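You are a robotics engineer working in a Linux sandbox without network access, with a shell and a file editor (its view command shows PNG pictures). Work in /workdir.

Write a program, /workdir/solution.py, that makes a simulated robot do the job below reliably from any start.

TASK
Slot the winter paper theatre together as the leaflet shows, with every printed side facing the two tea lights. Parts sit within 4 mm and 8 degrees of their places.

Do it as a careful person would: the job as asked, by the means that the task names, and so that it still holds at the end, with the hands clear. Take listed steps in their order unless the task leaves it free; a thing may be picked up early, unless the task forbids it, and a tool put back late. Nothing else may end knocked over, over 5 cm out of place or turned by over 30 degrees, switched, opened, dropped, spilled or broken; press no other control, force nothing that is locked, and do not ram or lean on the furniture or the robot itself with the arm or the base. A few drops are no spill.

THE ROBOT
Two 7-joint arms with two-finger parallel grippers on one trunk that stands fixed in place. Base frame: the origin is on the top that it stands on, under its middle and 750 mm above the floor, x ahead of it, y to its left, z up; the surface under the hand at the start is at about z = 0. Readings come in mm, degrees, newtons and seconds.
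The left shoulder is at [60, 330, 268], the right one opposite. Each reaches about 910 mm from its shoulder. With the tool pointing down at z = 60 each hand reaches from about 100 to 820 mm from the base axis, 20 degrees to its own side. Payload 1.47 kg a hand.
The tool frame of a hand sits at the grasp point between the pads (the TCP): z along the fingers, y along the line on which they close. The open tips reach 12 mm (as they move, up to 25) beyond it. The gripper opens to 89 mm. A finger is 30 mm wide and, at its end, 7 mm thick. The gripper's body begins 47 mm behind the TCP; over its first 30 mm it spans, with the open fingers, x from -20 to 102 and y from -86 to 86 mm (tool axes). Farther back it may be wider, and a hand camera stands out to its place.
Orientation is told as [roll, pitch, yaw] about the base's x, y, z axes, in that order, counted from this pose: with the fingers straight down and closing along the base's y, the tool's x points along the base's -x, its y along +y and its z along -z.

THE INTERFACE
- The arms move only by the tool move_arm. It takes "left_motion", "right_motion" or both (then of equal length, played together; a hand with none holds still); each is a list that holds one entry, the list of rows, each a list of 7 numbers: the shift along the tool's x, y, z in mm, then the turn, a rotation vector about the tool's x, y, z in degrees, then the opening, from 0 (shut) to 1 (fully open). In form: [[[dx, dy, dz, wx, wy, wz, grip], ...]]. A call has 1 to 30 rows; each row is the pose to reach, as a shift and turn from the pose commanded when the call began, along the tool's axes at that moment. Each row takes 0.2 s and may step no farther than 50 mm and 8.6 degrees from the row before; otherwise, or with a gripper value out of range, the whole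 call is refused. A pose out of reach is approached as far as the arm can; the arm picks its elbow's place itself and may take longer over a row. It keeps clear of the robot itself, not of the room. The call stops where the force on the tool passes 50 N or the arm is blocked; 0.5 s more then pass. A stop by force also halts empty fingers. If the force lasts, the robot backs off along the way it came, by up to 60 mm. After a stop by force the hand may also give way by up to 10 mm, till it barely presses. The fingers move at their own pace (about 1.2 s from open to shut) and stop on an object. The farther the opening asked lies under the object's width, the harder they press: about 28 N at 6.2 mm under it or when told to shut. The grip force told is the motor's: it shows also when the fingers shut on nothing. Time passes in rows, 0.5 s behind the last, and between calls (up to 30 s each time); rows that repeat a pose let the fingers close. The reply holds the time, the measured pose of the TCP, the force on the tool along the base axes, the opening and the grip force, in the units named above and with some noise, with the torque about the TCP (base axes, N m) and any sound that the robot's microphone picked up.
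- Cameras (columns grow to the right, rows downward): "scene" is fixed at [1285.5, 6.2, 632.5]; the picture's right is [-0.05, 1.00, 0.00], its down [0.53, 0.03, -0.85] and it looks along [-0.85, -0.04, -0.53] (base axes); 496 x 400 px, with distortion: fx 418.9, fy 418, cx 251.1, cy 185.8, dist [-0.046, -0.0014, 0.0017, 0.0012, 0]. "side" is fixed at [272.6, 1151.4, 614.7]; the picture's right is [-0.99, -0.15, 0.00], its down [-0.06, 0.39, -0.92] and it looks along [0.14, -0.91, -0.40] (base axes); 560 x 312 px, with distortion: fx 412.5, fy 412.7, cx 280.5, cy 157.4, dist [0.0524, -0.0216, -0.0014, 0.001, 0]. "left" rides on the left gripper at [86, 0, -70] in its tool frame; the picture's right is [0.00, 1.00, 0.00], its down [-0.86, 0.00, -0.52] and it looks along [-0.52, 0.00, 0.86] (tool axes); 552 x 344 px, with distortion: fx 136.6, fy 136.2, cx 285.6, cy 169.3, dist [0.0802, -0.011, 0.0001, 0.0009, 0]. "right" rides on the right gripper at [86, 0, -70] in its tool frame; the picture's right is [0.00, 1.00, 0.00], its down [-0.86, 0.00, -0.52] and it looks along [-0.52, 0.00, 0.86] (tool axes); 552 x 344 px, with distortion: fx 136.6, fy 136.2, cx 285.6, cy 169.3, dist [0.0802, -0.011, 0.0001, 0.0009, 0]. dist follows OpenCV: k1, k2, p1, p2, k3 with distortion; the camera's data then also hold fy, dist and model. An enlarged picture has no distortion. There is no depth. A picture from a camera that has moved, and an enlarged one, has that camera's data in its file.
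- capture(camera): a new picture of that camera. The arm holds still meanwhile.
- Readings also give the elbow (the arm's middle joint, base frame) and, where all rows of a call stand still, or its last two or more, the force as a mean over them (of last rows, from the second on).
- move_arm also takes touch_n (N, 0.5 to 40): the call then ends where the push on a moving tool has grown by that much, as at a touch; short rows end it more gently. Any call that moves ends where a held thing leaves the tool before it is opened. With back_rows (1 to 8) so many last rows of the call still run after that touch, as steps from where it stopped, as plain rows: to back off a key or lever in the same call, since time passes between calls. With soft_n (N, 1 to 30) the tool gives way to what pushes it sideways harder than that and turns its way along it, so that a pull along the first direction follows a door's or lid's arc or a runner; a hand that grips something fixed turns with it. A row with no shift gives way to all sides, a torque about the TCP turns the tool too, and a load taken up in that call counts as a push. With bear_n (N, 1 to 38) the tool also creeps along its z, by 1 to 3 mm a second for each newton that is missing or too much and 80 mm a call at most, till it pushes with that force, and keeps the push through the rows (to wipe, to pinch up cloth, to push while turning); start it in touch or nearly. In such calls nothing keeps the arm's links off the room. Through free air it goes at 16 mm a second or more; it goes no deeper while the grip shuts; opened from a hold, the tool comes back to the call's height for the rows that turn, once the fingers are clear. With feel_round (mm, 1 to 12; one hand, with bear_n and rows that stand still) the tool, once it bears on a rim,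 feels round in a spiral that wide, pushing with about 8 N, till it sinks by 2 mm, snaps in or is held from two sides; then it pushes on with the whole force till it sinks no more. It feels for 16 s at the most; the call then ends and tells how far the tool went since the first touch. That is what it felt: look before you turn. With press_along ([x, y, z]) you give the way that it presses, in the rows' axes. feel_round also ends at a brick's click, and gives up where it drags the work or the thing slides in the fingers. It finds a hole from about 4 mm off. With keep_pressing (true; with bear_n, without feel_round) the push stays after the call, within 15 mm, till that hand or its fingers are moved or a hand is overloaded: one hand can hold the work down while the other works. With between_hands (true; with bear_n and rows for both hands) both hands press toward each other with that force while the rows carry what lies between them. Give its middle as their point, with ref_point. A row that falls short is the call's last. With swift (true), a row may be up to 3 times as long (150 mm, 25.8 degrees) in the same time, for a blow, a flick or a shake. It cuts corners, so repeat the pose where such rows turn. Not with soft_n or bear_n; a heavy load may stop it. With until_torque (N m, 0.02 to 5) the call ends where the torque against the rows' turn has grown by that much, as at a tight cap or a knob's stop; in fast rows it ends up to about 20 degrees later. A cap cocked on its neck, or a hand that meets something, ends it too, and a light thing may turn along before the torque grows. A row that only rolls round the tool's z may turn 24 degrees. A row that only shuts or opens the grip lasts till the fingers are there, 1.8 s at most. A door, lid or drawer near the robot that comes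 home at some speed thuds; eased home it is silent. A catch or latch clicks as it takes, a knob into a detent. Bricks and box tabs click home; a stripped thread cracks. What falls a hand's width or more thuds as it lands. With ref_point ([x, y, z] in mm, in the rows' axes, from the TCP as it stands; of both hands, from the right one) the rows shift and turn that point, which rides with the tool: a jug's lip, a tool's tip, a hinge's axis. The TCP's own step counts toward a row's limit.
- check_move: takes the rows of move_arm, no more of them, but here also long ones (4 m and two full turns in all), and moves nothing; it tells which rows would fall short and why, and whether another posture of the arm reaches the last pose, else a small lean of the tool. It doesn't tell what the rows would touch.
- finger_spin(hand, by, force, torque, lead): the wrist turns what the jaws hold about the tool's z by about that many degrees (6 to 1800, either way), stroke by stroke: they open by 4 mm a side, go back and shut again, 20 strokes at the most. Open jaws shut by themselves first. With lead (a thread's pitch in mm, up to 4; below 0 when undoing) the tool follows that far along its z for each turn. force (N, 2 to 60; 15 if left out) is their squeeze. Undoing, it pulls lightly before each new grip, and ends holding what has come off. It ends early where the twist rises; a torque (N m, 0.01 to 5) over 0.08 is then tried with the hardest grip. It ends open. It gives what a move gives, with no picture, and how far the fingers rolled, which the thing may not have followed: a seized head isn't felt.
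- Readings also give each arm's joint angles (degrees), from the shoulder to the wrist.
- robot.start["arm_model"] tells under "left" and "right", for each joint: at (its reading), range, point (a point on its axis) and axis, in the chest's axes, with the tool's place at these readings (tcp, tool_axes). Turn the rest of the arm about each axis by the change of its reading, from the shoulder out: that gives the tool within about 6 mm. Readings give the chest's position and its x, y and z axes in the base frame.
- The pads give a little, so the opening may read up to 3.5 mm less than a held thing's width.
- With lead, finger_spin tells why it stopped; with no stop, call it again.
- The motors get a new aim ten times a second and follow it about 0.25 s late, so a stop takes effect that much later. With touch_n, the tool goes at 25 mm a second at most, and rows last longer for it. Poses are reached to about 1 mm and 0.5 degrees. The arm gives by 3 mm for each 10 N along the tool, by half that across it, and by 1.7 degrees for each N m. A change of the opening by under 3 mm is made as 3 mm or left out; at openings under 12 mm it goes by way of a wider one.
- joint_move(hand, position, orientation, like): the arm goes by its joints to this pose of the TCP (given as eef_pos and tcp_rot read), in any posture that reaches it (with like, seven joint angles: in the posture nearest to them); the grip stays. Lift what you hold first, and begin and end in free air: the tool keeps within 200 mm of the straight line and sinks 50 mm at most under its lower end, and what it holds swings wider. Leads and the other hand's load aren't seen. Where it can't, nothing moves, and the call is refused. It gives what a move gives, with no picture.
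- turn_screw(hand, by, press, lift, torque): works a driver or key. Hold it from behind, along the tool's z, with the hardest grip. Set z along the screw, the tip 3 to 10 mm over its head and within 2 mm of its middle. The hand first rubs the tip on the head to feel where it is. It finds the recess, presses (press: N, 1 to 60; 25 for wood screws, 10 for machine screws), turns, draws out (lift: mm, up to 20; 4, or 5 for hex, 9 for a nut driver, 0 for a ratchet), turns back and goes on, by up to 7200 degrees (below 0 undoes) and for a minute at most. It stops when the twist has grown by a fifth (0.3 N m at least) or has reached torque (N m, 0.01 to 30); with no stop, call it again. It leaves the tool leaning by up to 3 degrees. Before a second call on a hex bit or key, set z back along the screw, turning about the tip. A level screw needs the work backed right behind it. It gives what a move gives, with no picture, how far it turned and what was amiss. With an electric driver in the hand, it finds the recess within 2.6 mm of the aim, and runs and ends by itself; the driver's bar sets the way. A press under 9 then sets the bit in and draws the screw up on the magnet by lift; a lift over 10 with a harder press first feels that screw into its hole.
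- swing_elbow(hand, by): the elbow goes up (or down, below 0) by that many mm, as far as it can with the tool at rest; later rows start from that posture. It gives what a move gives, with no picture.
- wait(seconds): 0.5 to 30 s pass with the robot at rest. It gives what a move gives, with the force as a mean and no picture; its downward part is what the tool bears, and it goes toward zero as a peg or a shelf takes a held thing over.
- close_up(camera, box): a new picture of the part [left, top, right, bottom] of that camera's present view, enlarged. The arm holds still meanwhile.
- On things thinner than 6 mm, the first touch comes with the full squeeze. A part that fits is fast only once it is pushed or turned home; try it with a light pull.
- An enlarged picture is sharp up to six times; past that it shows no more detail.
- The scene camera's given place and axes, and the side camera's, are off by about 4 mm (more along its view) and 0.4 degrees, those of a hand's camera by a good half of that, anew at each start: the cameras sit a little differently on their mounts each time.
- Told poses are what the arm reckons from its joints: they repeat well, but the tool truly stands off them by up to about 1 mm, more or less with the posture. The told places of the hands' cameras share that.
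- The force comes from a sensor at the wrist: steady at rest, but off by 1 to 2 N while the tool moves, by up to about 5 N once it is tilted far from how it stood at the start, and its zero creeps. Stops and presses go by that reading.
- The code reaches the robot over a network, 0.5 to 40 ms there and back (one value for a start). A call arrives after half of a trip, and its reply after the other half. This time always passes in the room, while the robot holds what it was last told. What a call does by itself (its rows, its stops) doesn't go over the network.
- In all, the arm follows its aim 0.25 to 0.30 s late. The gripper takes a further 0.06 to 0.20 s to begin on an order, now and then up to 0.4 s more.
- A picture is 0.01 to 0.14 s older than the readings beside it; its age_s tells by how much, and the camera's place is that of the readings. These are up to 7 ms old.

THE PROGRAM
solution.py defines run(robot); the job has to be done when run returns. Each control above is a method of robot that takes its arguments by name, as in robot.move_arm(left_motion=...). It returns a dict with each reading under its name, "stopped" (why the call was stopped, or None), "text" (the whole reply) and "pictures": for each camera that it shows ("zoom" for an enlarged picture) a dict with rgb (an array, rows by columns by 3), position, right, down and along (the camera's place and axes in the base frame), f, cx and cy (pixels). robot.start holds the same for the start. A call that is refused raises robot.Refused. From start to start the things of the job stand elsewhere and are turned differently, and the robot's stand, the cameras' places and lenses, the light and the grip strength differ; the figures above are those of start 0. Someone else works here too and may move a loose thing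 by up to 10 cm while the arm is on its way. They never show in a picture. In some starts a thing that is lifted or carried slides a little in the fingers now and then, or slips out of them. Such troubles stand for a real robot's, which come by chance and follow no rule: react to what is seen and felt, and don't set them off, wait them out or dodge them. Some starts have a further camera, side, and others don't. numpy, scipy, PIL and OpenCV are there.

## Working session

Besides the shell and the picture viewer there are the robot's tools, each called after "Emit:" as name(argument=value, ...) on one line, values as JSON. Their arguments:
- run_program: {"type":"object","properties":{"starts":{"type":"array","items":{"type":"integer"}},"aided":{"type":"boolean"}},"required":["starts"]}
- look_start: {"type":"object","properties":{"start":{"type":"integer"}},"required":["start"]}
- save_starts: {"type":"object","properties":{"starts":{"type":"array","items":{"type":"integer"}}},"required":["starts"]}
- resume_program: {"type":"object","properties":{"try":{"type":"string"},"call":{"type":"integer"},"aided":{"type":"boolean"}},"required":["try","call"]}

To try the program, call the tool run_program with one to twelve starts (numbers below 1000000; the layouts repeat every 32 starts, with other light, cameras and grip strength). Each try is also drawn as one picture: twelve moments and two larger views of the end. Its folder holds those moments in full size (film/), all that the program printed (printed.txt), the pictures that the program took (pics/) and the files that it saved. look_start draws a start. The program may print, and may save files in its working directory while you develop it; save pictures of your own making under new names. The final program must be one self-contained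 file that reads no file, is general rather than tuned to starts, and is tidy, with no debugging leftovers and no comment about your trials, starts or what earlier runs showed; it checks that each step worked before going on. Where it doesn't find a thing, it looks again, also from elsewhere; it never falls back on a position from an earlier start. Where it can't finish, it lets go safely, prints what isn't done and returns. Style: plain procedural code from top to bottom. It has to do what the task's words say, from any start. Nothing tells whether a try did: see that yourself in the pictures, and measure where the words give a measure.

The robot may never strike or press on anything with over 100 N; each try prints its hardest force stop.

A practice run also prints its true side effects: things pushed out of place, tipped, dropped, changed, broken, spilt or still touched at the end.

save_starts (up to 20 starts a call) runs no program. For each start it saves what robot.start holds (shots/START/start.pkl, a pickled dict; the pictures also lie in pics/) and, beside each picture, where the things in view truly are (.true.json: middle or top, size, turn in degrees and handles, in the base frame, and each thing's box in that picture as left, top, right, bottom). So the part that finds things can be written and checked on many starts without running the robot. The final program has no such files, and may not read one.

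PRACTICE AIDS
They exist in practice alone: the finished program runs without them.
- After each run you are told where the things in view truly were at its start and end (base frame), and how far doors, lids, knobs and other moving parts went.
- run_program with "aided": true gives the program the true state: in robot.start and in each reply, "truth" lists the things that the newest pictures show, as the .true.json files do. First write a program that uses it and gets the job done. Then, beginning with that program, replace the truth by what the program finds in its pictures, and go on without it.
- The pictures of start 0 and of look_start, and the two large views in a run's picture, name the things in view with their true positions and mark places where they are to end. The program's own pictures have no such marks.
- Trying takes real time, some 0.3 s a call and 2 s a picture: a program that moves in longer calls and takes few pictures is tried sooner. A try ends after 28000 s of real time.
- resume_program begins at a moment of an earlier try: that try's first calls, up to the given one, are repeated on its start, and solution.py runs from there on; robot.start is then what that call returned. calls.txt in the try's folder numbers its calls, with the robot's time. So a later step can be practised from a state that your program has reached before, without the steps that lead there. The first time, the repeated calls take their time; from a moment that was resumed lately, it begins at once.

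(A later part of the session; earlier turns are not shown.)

View /workdir/runs/013_start8/film.png

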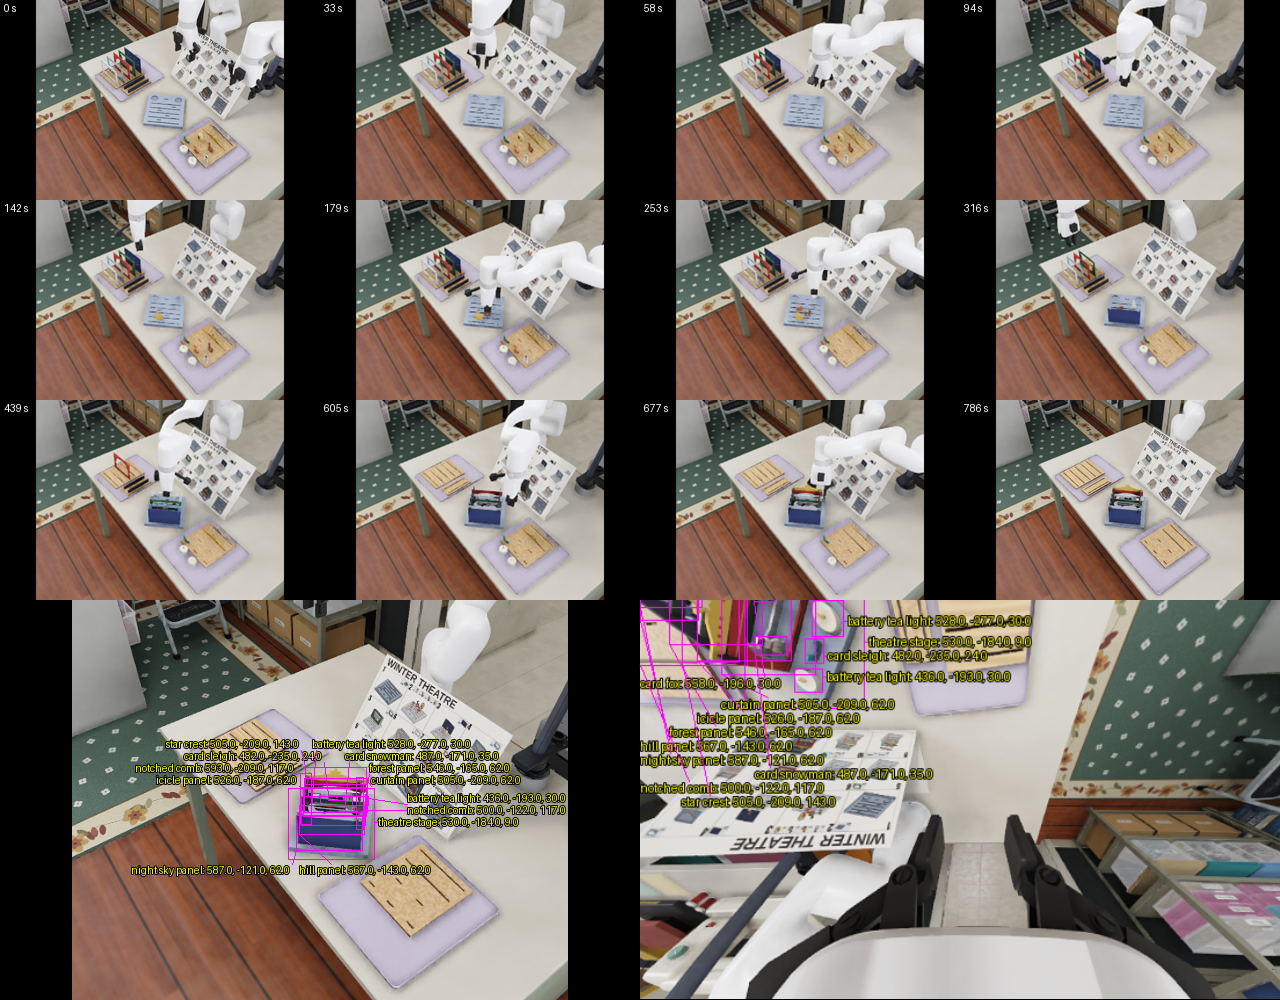

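```bash
cd /workdir && wc -l src/*.py dev/*.py && cat build.sh && cat src/10_head.py src/20_geom.py src/22_kit.py src/25_look.py
```

```text
   12 src/10_head.py
   89 src/20_geom.py
   29 src/22_kit.py
   40 src/25_look.py
   33 src/30_find.py
   98 src/32_fit.py
   96 src/40_arm.py
  154 src/50_move.py
  225 src/55_see.py
  187 src/60_job.py
   35 dev/an.py
   61 dev/base0.py
   14 dev/cal1.py
   55 dev/debug.py
   44 dev/eng0.py
   25 dev/kin0.py
   18 dev/lib.py
    9 dev/m1.py
   40 dev/m2.py
   16 dev/m3.py
    9 dev/m4.py
   12 dev/m5.py
   13 dev/m6.py
   12 dev/m7.py
   14 dev/t1.py
   19 dev/t2.py
   22 dev/t3.py
 1381 total
#!/bin/bash
cd /workdir
if [ "$1" = final ]; then cat src/*.py | grep -v '# debug$' > solution.py; else cat src/*.py dev/debug.py $1 > solution.py; fi
python -m py_compile solution.py && wc -l solution.py
"""Slots the winter paper theatre together in the order of its leaflet.

Lengths are in mm and angles in degrees. A pose is a 4 x 4 matrix in the base frame. A card's own frame has its
origin in the middle of its lower edge, x along that edge, z up and the printed side toward -y. The front of the
stage, with the tea lights, is toward -y as well.
"""
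import cv2
import numpy as np
from numpy.linalg import inv, norm
from scipy.spatial.transform import Rotation

HANDS = ("left", "right")


# ---------------------------------------------------------------- poses and pictures

def pose(x=0.0, y=0.0, z=0.0, yaw=0.0, pitch=0.0, roll=0.0):
    result = np.eye(4)
    result[:3, :3] = Rotation.from_euler("xyz", [roll, pitch, yaw], degrees=True).as_matrix()
    result[:3, 3] = x, y, z
    return result


def twist(six):
    """The pose made of a shift and a rotation vector."""
    result = pose(*six[:3])
    result[:3, :3] = Rotation.from_rotvec(six[3:], degrees=True).as_matrix()
    return result


def untwist(frame):
    return np.r_[frame[:3, 3], Rotation.from_matrix(frame[:3, :3]).as_rotvec(degrees=True)]


def yaw_of(frame):
    return np.degrees(np.arctan2(-frame[0, 1], frame[1, 1]))


def at(frame, points):
    return np.asarray(points, float) @ frame[:3, :3].T + frame[:3, 3]


def grid(*axes):
    return np.stack(np.meshgrid(*axes, indexing="ij"), -1).reshape(-1, len(axes)).astype(float)


def span(reach, step):
    return np.arange(-round(reach / step), round(reach / step) + 1) * step


def ring(radius, z, count):
    angles = np.arange(count) * 2 * np.pi / count
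    return np.c_[radius * np.cos(angles), radius * np.sin(angles), np.full(count, z)]


def as_view(picture):
    """A picture together with its camera's pose (x right, y down, z along the view)."""
    frame = pose(*picture["position"])
    frame[:3, :3] = Rotation.from_matrix(np.c_[picture["right"], picture["down"], picture["along"]]).as_matrix()
    return {**picture, "pose": frame, "rgb": picture["rgb"].astype(np.float32)}


def project(view, points):
    """Pixel columns and rows of points; what lies behind the camera falls outside the picture."""
    to_camera = inv(view["pose"]).astype(np.float32)
    x, y, z = np.moveaxis(np.asarray(points, np.float32) @ to_camera[:3, :3].T + to_camera[:3, 3], -1, 0)
    ahead = z > 0.3 * np.abs(x) + 0.3 * np.abs(y)
    x, y = x / np.where(ahead, z, 1), y / np.where(ahead, z, 1)
    if view.get("dist") is not None:
        square = np.minimum(x * x + y * y, 6)
        scale = 1 + square * (float(view["dist"][0]) + square * float(view["dist"][1]))
        x, y = x * scale, y * scale
    return (np.where(ahead, float(view["f"]) * x + float(view["cx"]), np.float32(-99)),
            float(view.get("fy", view["f"])) * y + float(view["cy"]))


def sample(view, image, points):
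    """The values of an image of that view where the points show; zero outside it."""
    columns, rows = (a.reshape(-1, a.shape[-1]) for a in project(view, points))
    return cv2.remap(image, columns, rows, cv2.INTER_LINEAR).reshape(points.shape[:-1] + image.shape[2:])


def in_view(view, points):
    columns, rows = project(view, points)
    height, width = view["rgb"].shape[:2]
    return (columns > 2) & (columns < width - 3) & (rows > 2) & (rows < height - 3)


def placed(frame, shifts, points):
    """The points of a thing at `frame` after each of the shifts (x, y, yaw) in its own axes."""
    cos, sin = np.cos(np.radians(shifts[:, 2:])), np.sin(np.radians(shifts[:, 2:]))
    x, y, z = points.T
    moved = np.stack([shifts[:, :1] + cos * x - sin * y, shifts[:, 1:2] + sin * x + cos * y, z + 0 * cos], -1)
    return at(frame, moved)


def best_shifts(score, shifts, count=1):
    """The shifts that score highest, and their scores."""
    scores = np.concatenate([score(shifts[i:i + 4000]) for i in range(0, len(shifts), 4000)])
    order = np.argsort(-scores)[:count]
    return shifts[order], scores[order]


# ---------------------------------------------------------------- the kit

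def card(rack, in_rack, on_stage, width, height, foot, grip, sink, shifts=(0,)):
    """A card: where it stands in its rack (x, y, yaw) and on the stage (x, y, z, yaw), its size, the width of its
    foot, how high over its lower edge the finger tips take it, how deep it sinks into its place, and how far off
    its middle it may be taken."""
    return {"rack": rack, "in_rack": pose(*in_rack[:2], 5, in_rack[2]), "on_stage": pose(*on_stage), "width": width,
            "height": height, "foot": foot, "grip": grip, "sink": sink, "shifts": shifts}


WIDE = (0, -25, 25)
CARDS = {
    "cottage": card("figure rack", (-35, -23.5, 0), (22, 70, 6, 0), 42, 64, 20, 32, 12),
    "deer": card("figure rack", (35, -23.5, 0), (-16, 40, 6, 0), 42, 58, 20, 26, 12),
    "fox": card("figure rack", (0, -78.5, 0), (26, 10, 6, 0), 40, 48, 20, 24, 12),
    "snowman": card("figure rack", (65, -78.5, 0), (-40, -20, 6, 0), 24, 57, 20, 28, 12),
    "night sky": card("panel rack", (0, 80, 0), (0, 85, 6, 0), 150, 112, 150, 92, 12, WIDE),
    "hill": card("panel rack", (0, -40, 0), (0, 55, 6, 0), 150, 112, 150, 92, 12, WIDE),
    "forest": card("panel rack", (0, 40, 0), (0, 25, 6, 0), 150, 112, 150, 92, 12, WIDE),
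    "icicles": card("panel rack", (0, -80, 0), (0, -5, 6, 0), 150, 112, 150, 92, 12, WIDE),
    "curtain": card("panel rack", (0, 0, 0), (0, -35, 6, 0), 150, 112, 150, 92, 12, WIDE),
    "first comb": card("panel rack", (154, 0, 90), (-64, 25, 102, 90), 140, 30, 140, 18.5, 16),
    "second comb": card("panel rack", (118, 0, 90), (64, 25, 102, 90), 140, 30, 140, 18.5, 16),
    "moon crest": card("figure rack", (0, 78.5, 0), (0, 85, 120, 0), 146, 48, 146, 11, 12),
    "star crest": card("figure rack", (0, 31.5, 0), (0, -35, 120, 0), 146, 45, 146, 13, 12),
    "sleigh": card("figure rack", (-65, -78.5, 0), (0, -70, 6, 0), 42, 35, 20, 18, 12),
}
WELLS = (pose(-62, -70, 12), pose(62, -70, 12))
LIGHTS = ("first tea light", "second tea light")
LEAFLET_LEAN = pose(roll=-30)

# The wooden plates of the racks, in which the cards stand: middle (x, y) and half sizes.
PLATES = {"figure rack": [(0, 0, 85, 95)], "panel rack": [(0, 0, 83, 100), (136, 0, 30, 80)]}
FIGURE_TRAY = ((-118, 147), (-193, 108))

# Colours as log(red / green), log(blue / green) and log(green), each less that of the table top: mean and spread.
COLOURS = {
    "white": ((0.0, 0.01, 0.1), (0.035, 0.045, 0.22)),
    "blue": ((-0.1, 0.13, -0.05), (0.045, 0.06, 0.25)),
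    "lilac": ((0.01, 0.12, 0.0), (0.035, 0.045, 0.2)),
    "wood": ((0.13, -0.26, -0.12), (0.06, 0.11, 0.25)),
    "flame": ((0.05, -0.27, 0.0), (0.04, 0.1, 0.2)),
    "navy": ((-0.2, 0.55, -1.3), (0.2, 0.25, 0.6)),
}

# Where each thing shows a colour, in its own frame: (colour, weight, points). A weight below 0 forbids the colour.
MARKS = {
    "stage": [
        ("blue", 0.6, grid(span(84, 28), span(90, 30), [18])),
        ("blue", -0.6, np.r_[grid([-116, 116], span(90, 30), [0]), grid(span(90, 30), [-121, 121], [0])])],
    "figure rack": [
        ("wood", 0.5, grid(span(76, 38), [-87, -50, 5, 55, 88], [13])),
        ("lilac", 0.3, np.r_[grid([-100, 100, 130], span(90, 45), [5]), grid(span(90, 45), [-110, -175], [5])]),
        ("white", 0.2, np.r_[grid([-135, 165], span(90, 45) - 40, [0]), grid(span(90, 45), [-212, 128], [0])])],
    "panel rack": [
        ("wood", 0.4, np.r_[grid([-79, 79], [-94, -60, -20, 20, 60, 94], [13]), grid([136], span(70, 20), [13])]),
        ("lilac", 0.4, np.r_[grid(span(110, 37) + 45, [-118, 122, 155], [5]), grid([95], span(90, 45), [5])]),
        ("white", 0.2, np.r_[grid([-108, 198], span(120, 40) + 20, [0]), grid(span(90, 45) + 45, [-150, 190], [0])])],
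    "leaflet": [
        ("white", 0.7, at(LEAFLET_LEAN, np.r_[grid(span(200, 100), [0], [28, 50, 115, 140, 200, 235]),
                                              grid([-150, -50, 50, 150], [0], [5, 172]),
                                              grid([100, 150, 195], [0], [290])])),
        ("white", -0.7, at(LEAFLET_LEAN, grid([-162, -138, -62, -38, 38, 62, 138, 162], [0],
                                              [35, 55, 120, 140, 207, 225])))],
    "tea light": [("flame", 0.5, ring(1.5, 25, 4)), ("white", 1.0, ring(12, 19, 12))],
}
NIGHT_SKY_MARK = ("navy", 0.25, grid(span(60, 20), [80], [92, 108]))
```

```bash
cd /workdir && cat src/30_find.py src/32_fit.py src/40_arm.py
```

```text
# ---------------------------------------------------------------- finding things roughly, by colour

def colour_maps(view):
    """For each named colour, how well each pixel matches it, with the table top taken as white."""
    logs = np.log(cv2.GaussianBlur(view["rgb"], (0, 0), 0.7) + 3)
    tones = np.dstack([logs[..., 0] - logs[..., 1], logs[..., 2] - logs[..., 1], logs[..., 1]])
    top = grid(np.arange(50, 750, 15), np.arange(-650, 650, 15), [0])
    seen = sample(view, tones, top[None])[0][in_view(view, top)]
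    seen = seen[seen[:, 2] >= np.percentile(seen[:, 2], 90) - 0.4]
    company = (norm((seen[::4, None] - seen[None]) / [0.025, 0.025, 0.15], axis=2) < 1).sum(1)
    tones -= seen[::4][company.argmax()]
    return {name: np.exp(-0.5 * (((tones - mean) / spread) ** 2).sum(2)).astype(np.float32)
            for name, (mean, spread) in COLOURS.items()}


def find_by_colour(view, marks, around, reach, taken=(), apart=260, step=16, yaws=range(0, 360, 10)):
    """The pose near `around` at which a thing's coloured marks fit the view best, and how well (0 to 1)."""
    maps = colour_maps(view)

    def score(shifts):
        shares = [sample(view, maps[colour], placed(around, shifts, points)).mean(1) for colour, _, points in marks]
        return np.prod([(share if mark[1] > 0 else 1 - share) ** abs(mark[1]) for share, mark in zip(shares, marks)], 0)

    shifts = grid(span(reach, step), span(reach, step), yaws)
    for other in taken:
        shifts = shifts[norm(shifts[:, :2] - (inv(around) @ other)[:2, 3], axis=1) > apart]
    shifts, _ = best_shifts(score, shifts, 30)
    for size, count in ((step / 2, 10), (step / 4, 5), (step / 8, 1)):
        nearby = grid(span(2, 1), span(2, 1), span(1, 0.5) * (len(yaws) > 1)) * size
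        shifts, scores = best_shifts(score, np.unique((shifts[:, None] + nearby).reshape(-1, 3), axis=0), count)
    return around @ pose(*shifts[0, :2], 0, shifts[0, 2]), scores[0]


# ---------------------------------------------------------------- measuring things exactly, by their edges

BRIGHTER, WARMER = np.ones(3) / 3, np.array([1.0, 0, -1])


def outline(corners, tint, spacing=3.0, face=(0, 0, 1)):
    """Samples along a line of corners, each with its point, its normal (to the right, seen from `face`), its
    direction, and the tint: the weights of red, green and blue that step up by 1 or more along that normal."""
    samples = []
    for start, end in zip(np.array(corners[:-1], float), np.array(corners[1:], float)):
        along, count = (end - start) / norm(end - start), max(1, round(norm(end - start) / spacing))
        samples += [(start + (end - start) * (i + 0.5) / count, np.cross(along, face), along, tint)
                    for i in range(count)]
    return np.array(samples)


def rectangle(x, y, z, half_x, half_y, tint, spacing=3.0):
    corners = [(x + i * half_x, y + j * half_y, z) for i, j in ((-1, -1), (1, -1), (1, 1), (-1, 1), (-1, -1))]
    return outline(corners, tint, spacing)


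def plate_edges(eye, x, y, top, bottom, half_x, half_y, tint):
    """A plate's silhouette from `eye`: the upper edge of the far sides and the lower edge of the near ones."""
    samples = rectangle(x, y, top, half_x, half_y, tint)
    samples[((eye - samples[:, 0]) * samples[:, 1]).sum(1) > 0, 0, 2] = bottom
    return samples


def hidden(eye, points, boxes):
    """Which of the points lie behind one of the boxes."""
    boxes = np.asarray(boxes)
    start = np.einsum("bi,bij->bj", eye - boxes[:, :3, 3], boxes[:, :3, :3])
    way = np.einsum("ni,bij->nbj", points - eye, boxes[:, :3, :3]) + 1e-9
    ends = np.array([(side * (boxes[:, 3, :3] + 1.5) - start) / way for side in (-1, 1)])
    enter, leave = ends.min(0).max(2), ends.max(0).min(2)
    return ((enter < leave) & (enter > 0) & (enter < 1)).any(1)


def edge_score(view, frame, edges, shifts, width):
    """For each shift of the thing, the mean evidence for its edges, from -1 to 1."""
    inner, outer = (sample(view, view["rgb"], placed(frame, shifts, edges[:, 0] + side * width * edges[:, 1]))
                    for side in (-1, 1))
    return np.clip(((outer - inner) * edges[:, 3]).sum(2) / 2, -1, 1).mean(1)


def edge_offsets(view, frame, edges, reach):
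    """How far along its normal each edge shows from its place, and whether it shows at all."""
    steps = span(reach + 0.75, 0.15)
    profile = sum(sample(view, view["rgb"], at(frame, (edges[:, 0] + i * edges[:, 2])[:, None]
                                                + steps[:, None] * edges[:, None, 1])) for i in (-0.8, 0, 0.8))
    profile = cv2.GaussianBlur((profile * edges[:, None, 3]).sum(2) / 3, (5, 1), 1.2)
    rise = profile[:, 8:] - profile[:, :-8]
    peak, rows = rise[:, 1:-1].argmax(1) + 1, np.arange(len(edges))
    before, top, after = (rise[rows, peak + i] for i in (-1, 0, 1))
    offsets = steps[peak + 4] + 0.15 * np.clip((before - after) / (2 * (before - 2 * top + after) - 1e-9), -1, 1)
    return offsets, (top > 0.5) & (top >= np.maximum(before, after))


def offset_slopes(view, frame, edges, moved):
    """How the edges' offsets grow with a twist of the frame `moved`, were the edges to go with it."""
    points, normals, alongs = at(frame, edges[:, 0]), edges[:, 1] @ frame[:3, :3].T, edges[:, 2] @ frame[:3, :3].T
    planes = np.cross(alongs, points - view["pose"][:3, 3])
    planes /= (planes * normals).sum(1, keepdims=True)
    return np.c_[planes @ moved[:3, :3], np.radians(np.cross(points - moved[:3, 3], planes) @ moved[:3, :3])]


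def solve_robustly(slopes, offsets, expected, spreads, scale):
    """The change that explains most of the offsets, held toward `expected` where they tell little."""
    change = np.zeros(slopes.shape[1])
    for wide in (4, 2, 1, 1, 1):
        weights = 1 / (1 + ((offsets - slopes @ change) / (wide * scale)) ** 2) ** 2
        change = np.linalg.solve(slopes.T * weights @ slopes + np.diag(1 / np.square(spreads)),
                                 slopes.T * weights @ offsets + expected / np.square(spreads))
    return change


def search_edges(view, frame, edges, reach, turn):
    """The pose within `reach` and `turn` of the frame at which the edges show best, and their score."""
    shifts = grid(span(reach, 2), span(reach, 2), span(turn, 1.2))
    shifts, _ = best_shifts(lambda rows: edge_score(view, frame, edges[::2], rows, 1.7), shifts, 5)
    shifts = (shifts[:, None] + grid(span(1.5, 0.75), span(1.5, 0.75), span(0.8, 0.4) * (turn > 0))).reshape(-1, 3)
    shifts, scores = best_shifts(lambda rows: edge_score(view, frame, edges, rows, 1.0), shifts)
    return frame @ pose(*shifts[0, :2], 0, shifts[0, 2]), scores[0]


def fit_edges(view, frame, edges, height, spreads=(9, 9, 0.6, 1e-3, 1e-3, 5)):
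    """Refines the pose of a thing that stands at `height`; tells too what share of its edges bears it out, in
    the direction where that share is least."""
    for reach in (1.8, 1.2, 0.9):
        offsets, seen = edge_offsets(view, frame, edges, reach)
        slopes = offset_slopes(view, frame, edges, frame)
        change = solve_robustly(slopes[seen], offsets[seen], [0, 0, height - frame[2, 3], 0, 0, 0], spreads, 0.4)
        frame = frame @ twist(change)
    good = seen & (np.abs(offsets - slopes @ change) < 0.7)
    weights = edges[:, 1, :2] ** 2
    return frame, (weights[good].sum(0) / (weights.sum(0) + 3)).min()


# ---------------------------------------------------------------- the arm and what it may touch

DOWN = np.diag([-1.0, 1.0, -1.0, 1.0])


def forward(arm, joints):
    """For rows of joint angles: the tool's poses, and a point on each joint's axis and its direction."""
    turn, shift = np.tile(np.eye(3), (len(joints), 1, 1)), np.tile(arm["chest"], (len(joints), 1))
    points, axes = [], []
    for i, change in enumerate((joints - arm["at"]).T):
        points.append(turn @ arm["point"][i] + shift)
        axes.append(turn @ arm["axis"][i])
        step = Rotation.from_rotvec(axes[i] * change[:, None], degrees=True).as_matrix()
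        turn, shift = step @ turn, (step @ (shift - points[i])[..., None])[..., 0] + points[i]
    tools = np.tile(np.eye(4), (len(joints), 1, 1))
    tools[:, :3, :3], tools[:, :3, 3] = turn @ arm["tool_axes"].T, turn @ arm["tcp"] + shift
    return tools, np.stack(points, 1), np.stack(axes, 1)


def solve_joints(arm, tools):
    """Elbow-up joint angles for the tool poses, and the room that each leaves to the arm's limits in degrees."""
    tools = np.asarray(tools)
    side = -np.sign(arm["point"][0, 1])
    bearing = np.degrees(np.arctan2(*(tools[:, :2, 3] - arm["point"][0, :2]).T[::-1]))
    yaws = np.array([yaw_of(tool) for tool in tools])
    joints = np.tile([0.0, 10, 0, 90, 0, 80, 0], (len(tools), 1))
    joints[:, 0], joints[:, 6] = side * bearing, -side * ((yaws - bearing) % 360 - 180)
    free = [0, 1, 3, 4, 5, 6]
    for _ in range(18):
        now, points, axes = forward(arm, joints)
        turn = Rotation.from_matrix(tools[:, :3, :3] @ now[:, :3, :3].transpose(0, 2, 1)).as_rotvec()
        miss = np.c_[tools[:, :3, 3] - now[:, :3, 3], 200 * turn]
        slopes = np.dstack([np.cross(axes, now[:, None, :3, 3] - points), 200 * axes])[:, free]
        step = np.linalg.solve(slopes @ slopes.transpose(0, 2, 1) + 200 * np.eye(6), slopes @ miss[..., None])
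        joints[:, free] += np.degrees(np.clip(step[..., 0], -0.3, 0.3))
    joints[:, 6] = (joints[:, 6] + 180) % 360 - 180
    room = np.minimum(joints - arm["range"][:, 0], arm["range"][:, 1] - joints).min(1)
    room = np.minimum(room, np.minimum(joints[:, 3] - 28, joints[:, 5] - 10))
    return joints, np.where(norm(miss, axis=1) < 1, room, -norm(miss, axis=1))


def box(frame, x, y, z):
    """A box that spans these ranges of the frame: its pose, with its half sizes in the last row."""
    result = frame @ pose(np.mean(x), np.mean(y), np.mean(z))
    result[3, :3] = np.ptp([x, y, z], axis=1) / 2
    return result


def card_box(name, frame):
    half = CARDS[name]["width"] / 2
    return box(frame, (-half, half), (-1.5, 1.5), (0, CARDS[name]["height"]))


def tip_reach(width):
    """How far the finger tips stand beyond the TCP at this opening."""
    return np.sqrt(55 ** 2 - (width / 2 - 8.6) ** 2) - 30


def hand_boxes(tool, width):
    tip, half = tip_reach(width), width / 2
    boxes = [box(tool, (-20, 20), (-max(52, half + 42), max(52, half + 42)), (-50, tip - 58)),
             box(tool, (-38, 38), (-52, 52), (-150, -47)),
             box(tool, (-58, 0), (-25, 25), (-122, -78)),
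             box(tool, (0, 102), (-24, 24), (-92, -53))]
    for side in (-1, 1):
        for thick, back, front in ((7, 12, 0), (12, 34, 12), (18, 60, 34)):
            boxes.append(box(tool, (-15.5, 15.5), (side * half, side * (half + thick)), (tip - back, tip - front)))
    return boxes


def box_gap(ones, others):
    """The least gap between two sets of boxes, along the axes that part them; negative where they overlap."""
    a, b = np.asarray(ones)[:, None], np.asarray(others)[None]
    a_axes, b_axes = np.broadcast_arrays(a[..., :3, :3].swapaxes(2, 3), b[..., :3, :3].swapaxes(2, 3))
    crossed = np.cross(a_axes[:, :, :, None], b_axes[:, :, None]).reshape(*a_axes.shape[:2], 9, 3)
    axes = np.concatenate([a_axes, b_axes, crossed / (norm(crossed, axis=3, keepdims=True) + 1e-9)], 2)
    gaps = (np.abs(axes @ (a - b)[..., :3, 3:])[..., 0] - (np.abs(axes @ a[..., :3, :3]) * a[..., 3:, :3]).sum(3)
            - (np.abs(axes @ b[..., :3, :3]) * b[..., 3:, :3]).sum(3))
    return np.where(norm(axes, axis=3) > 0.9, gaps, -np.inf).max(2).min()


def arm_gaps(arm, joints, boxes):
    """For rows of joint angles, the least gap between the arm's links and the boxes."""
    tools, points, axes = forward(arm, joints)
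    bend = points[:, 4] + axes[:, 4] * ((points[:, 3] - points[:, 4]) * axes[:, 4]).sum(1)[:, None]
    wrist = tools[:, :3, 3] - 247 * tools[:, :3, 2]
    links = ((points[:, 1], points[:, 2], 76), (points[:, 2], points[:, 3], 70), (points[:, 3], bend, 60),
             (bend, points[:, 4], 58), (points[:, 4], wrist, 62), (wrist, wrist + 110 * tools[:, :3, 2], 52))
    boxes = np.asarray(boxes)
    gaps = []
    for start, end, radius in links:
        inside = np.einsum("snbi,bij->snbj", np.linspace(start, end, 16)[:, :, None] - boxes[:, :3, 3], boxes[:, :3, :3])
        gaps.append(norm(np.maximum(np.abs(inside) - boxes[:, 3, :3], 0), axis=3).min((0, 2)) - radius)
    return np.min(gaps, 0)
```

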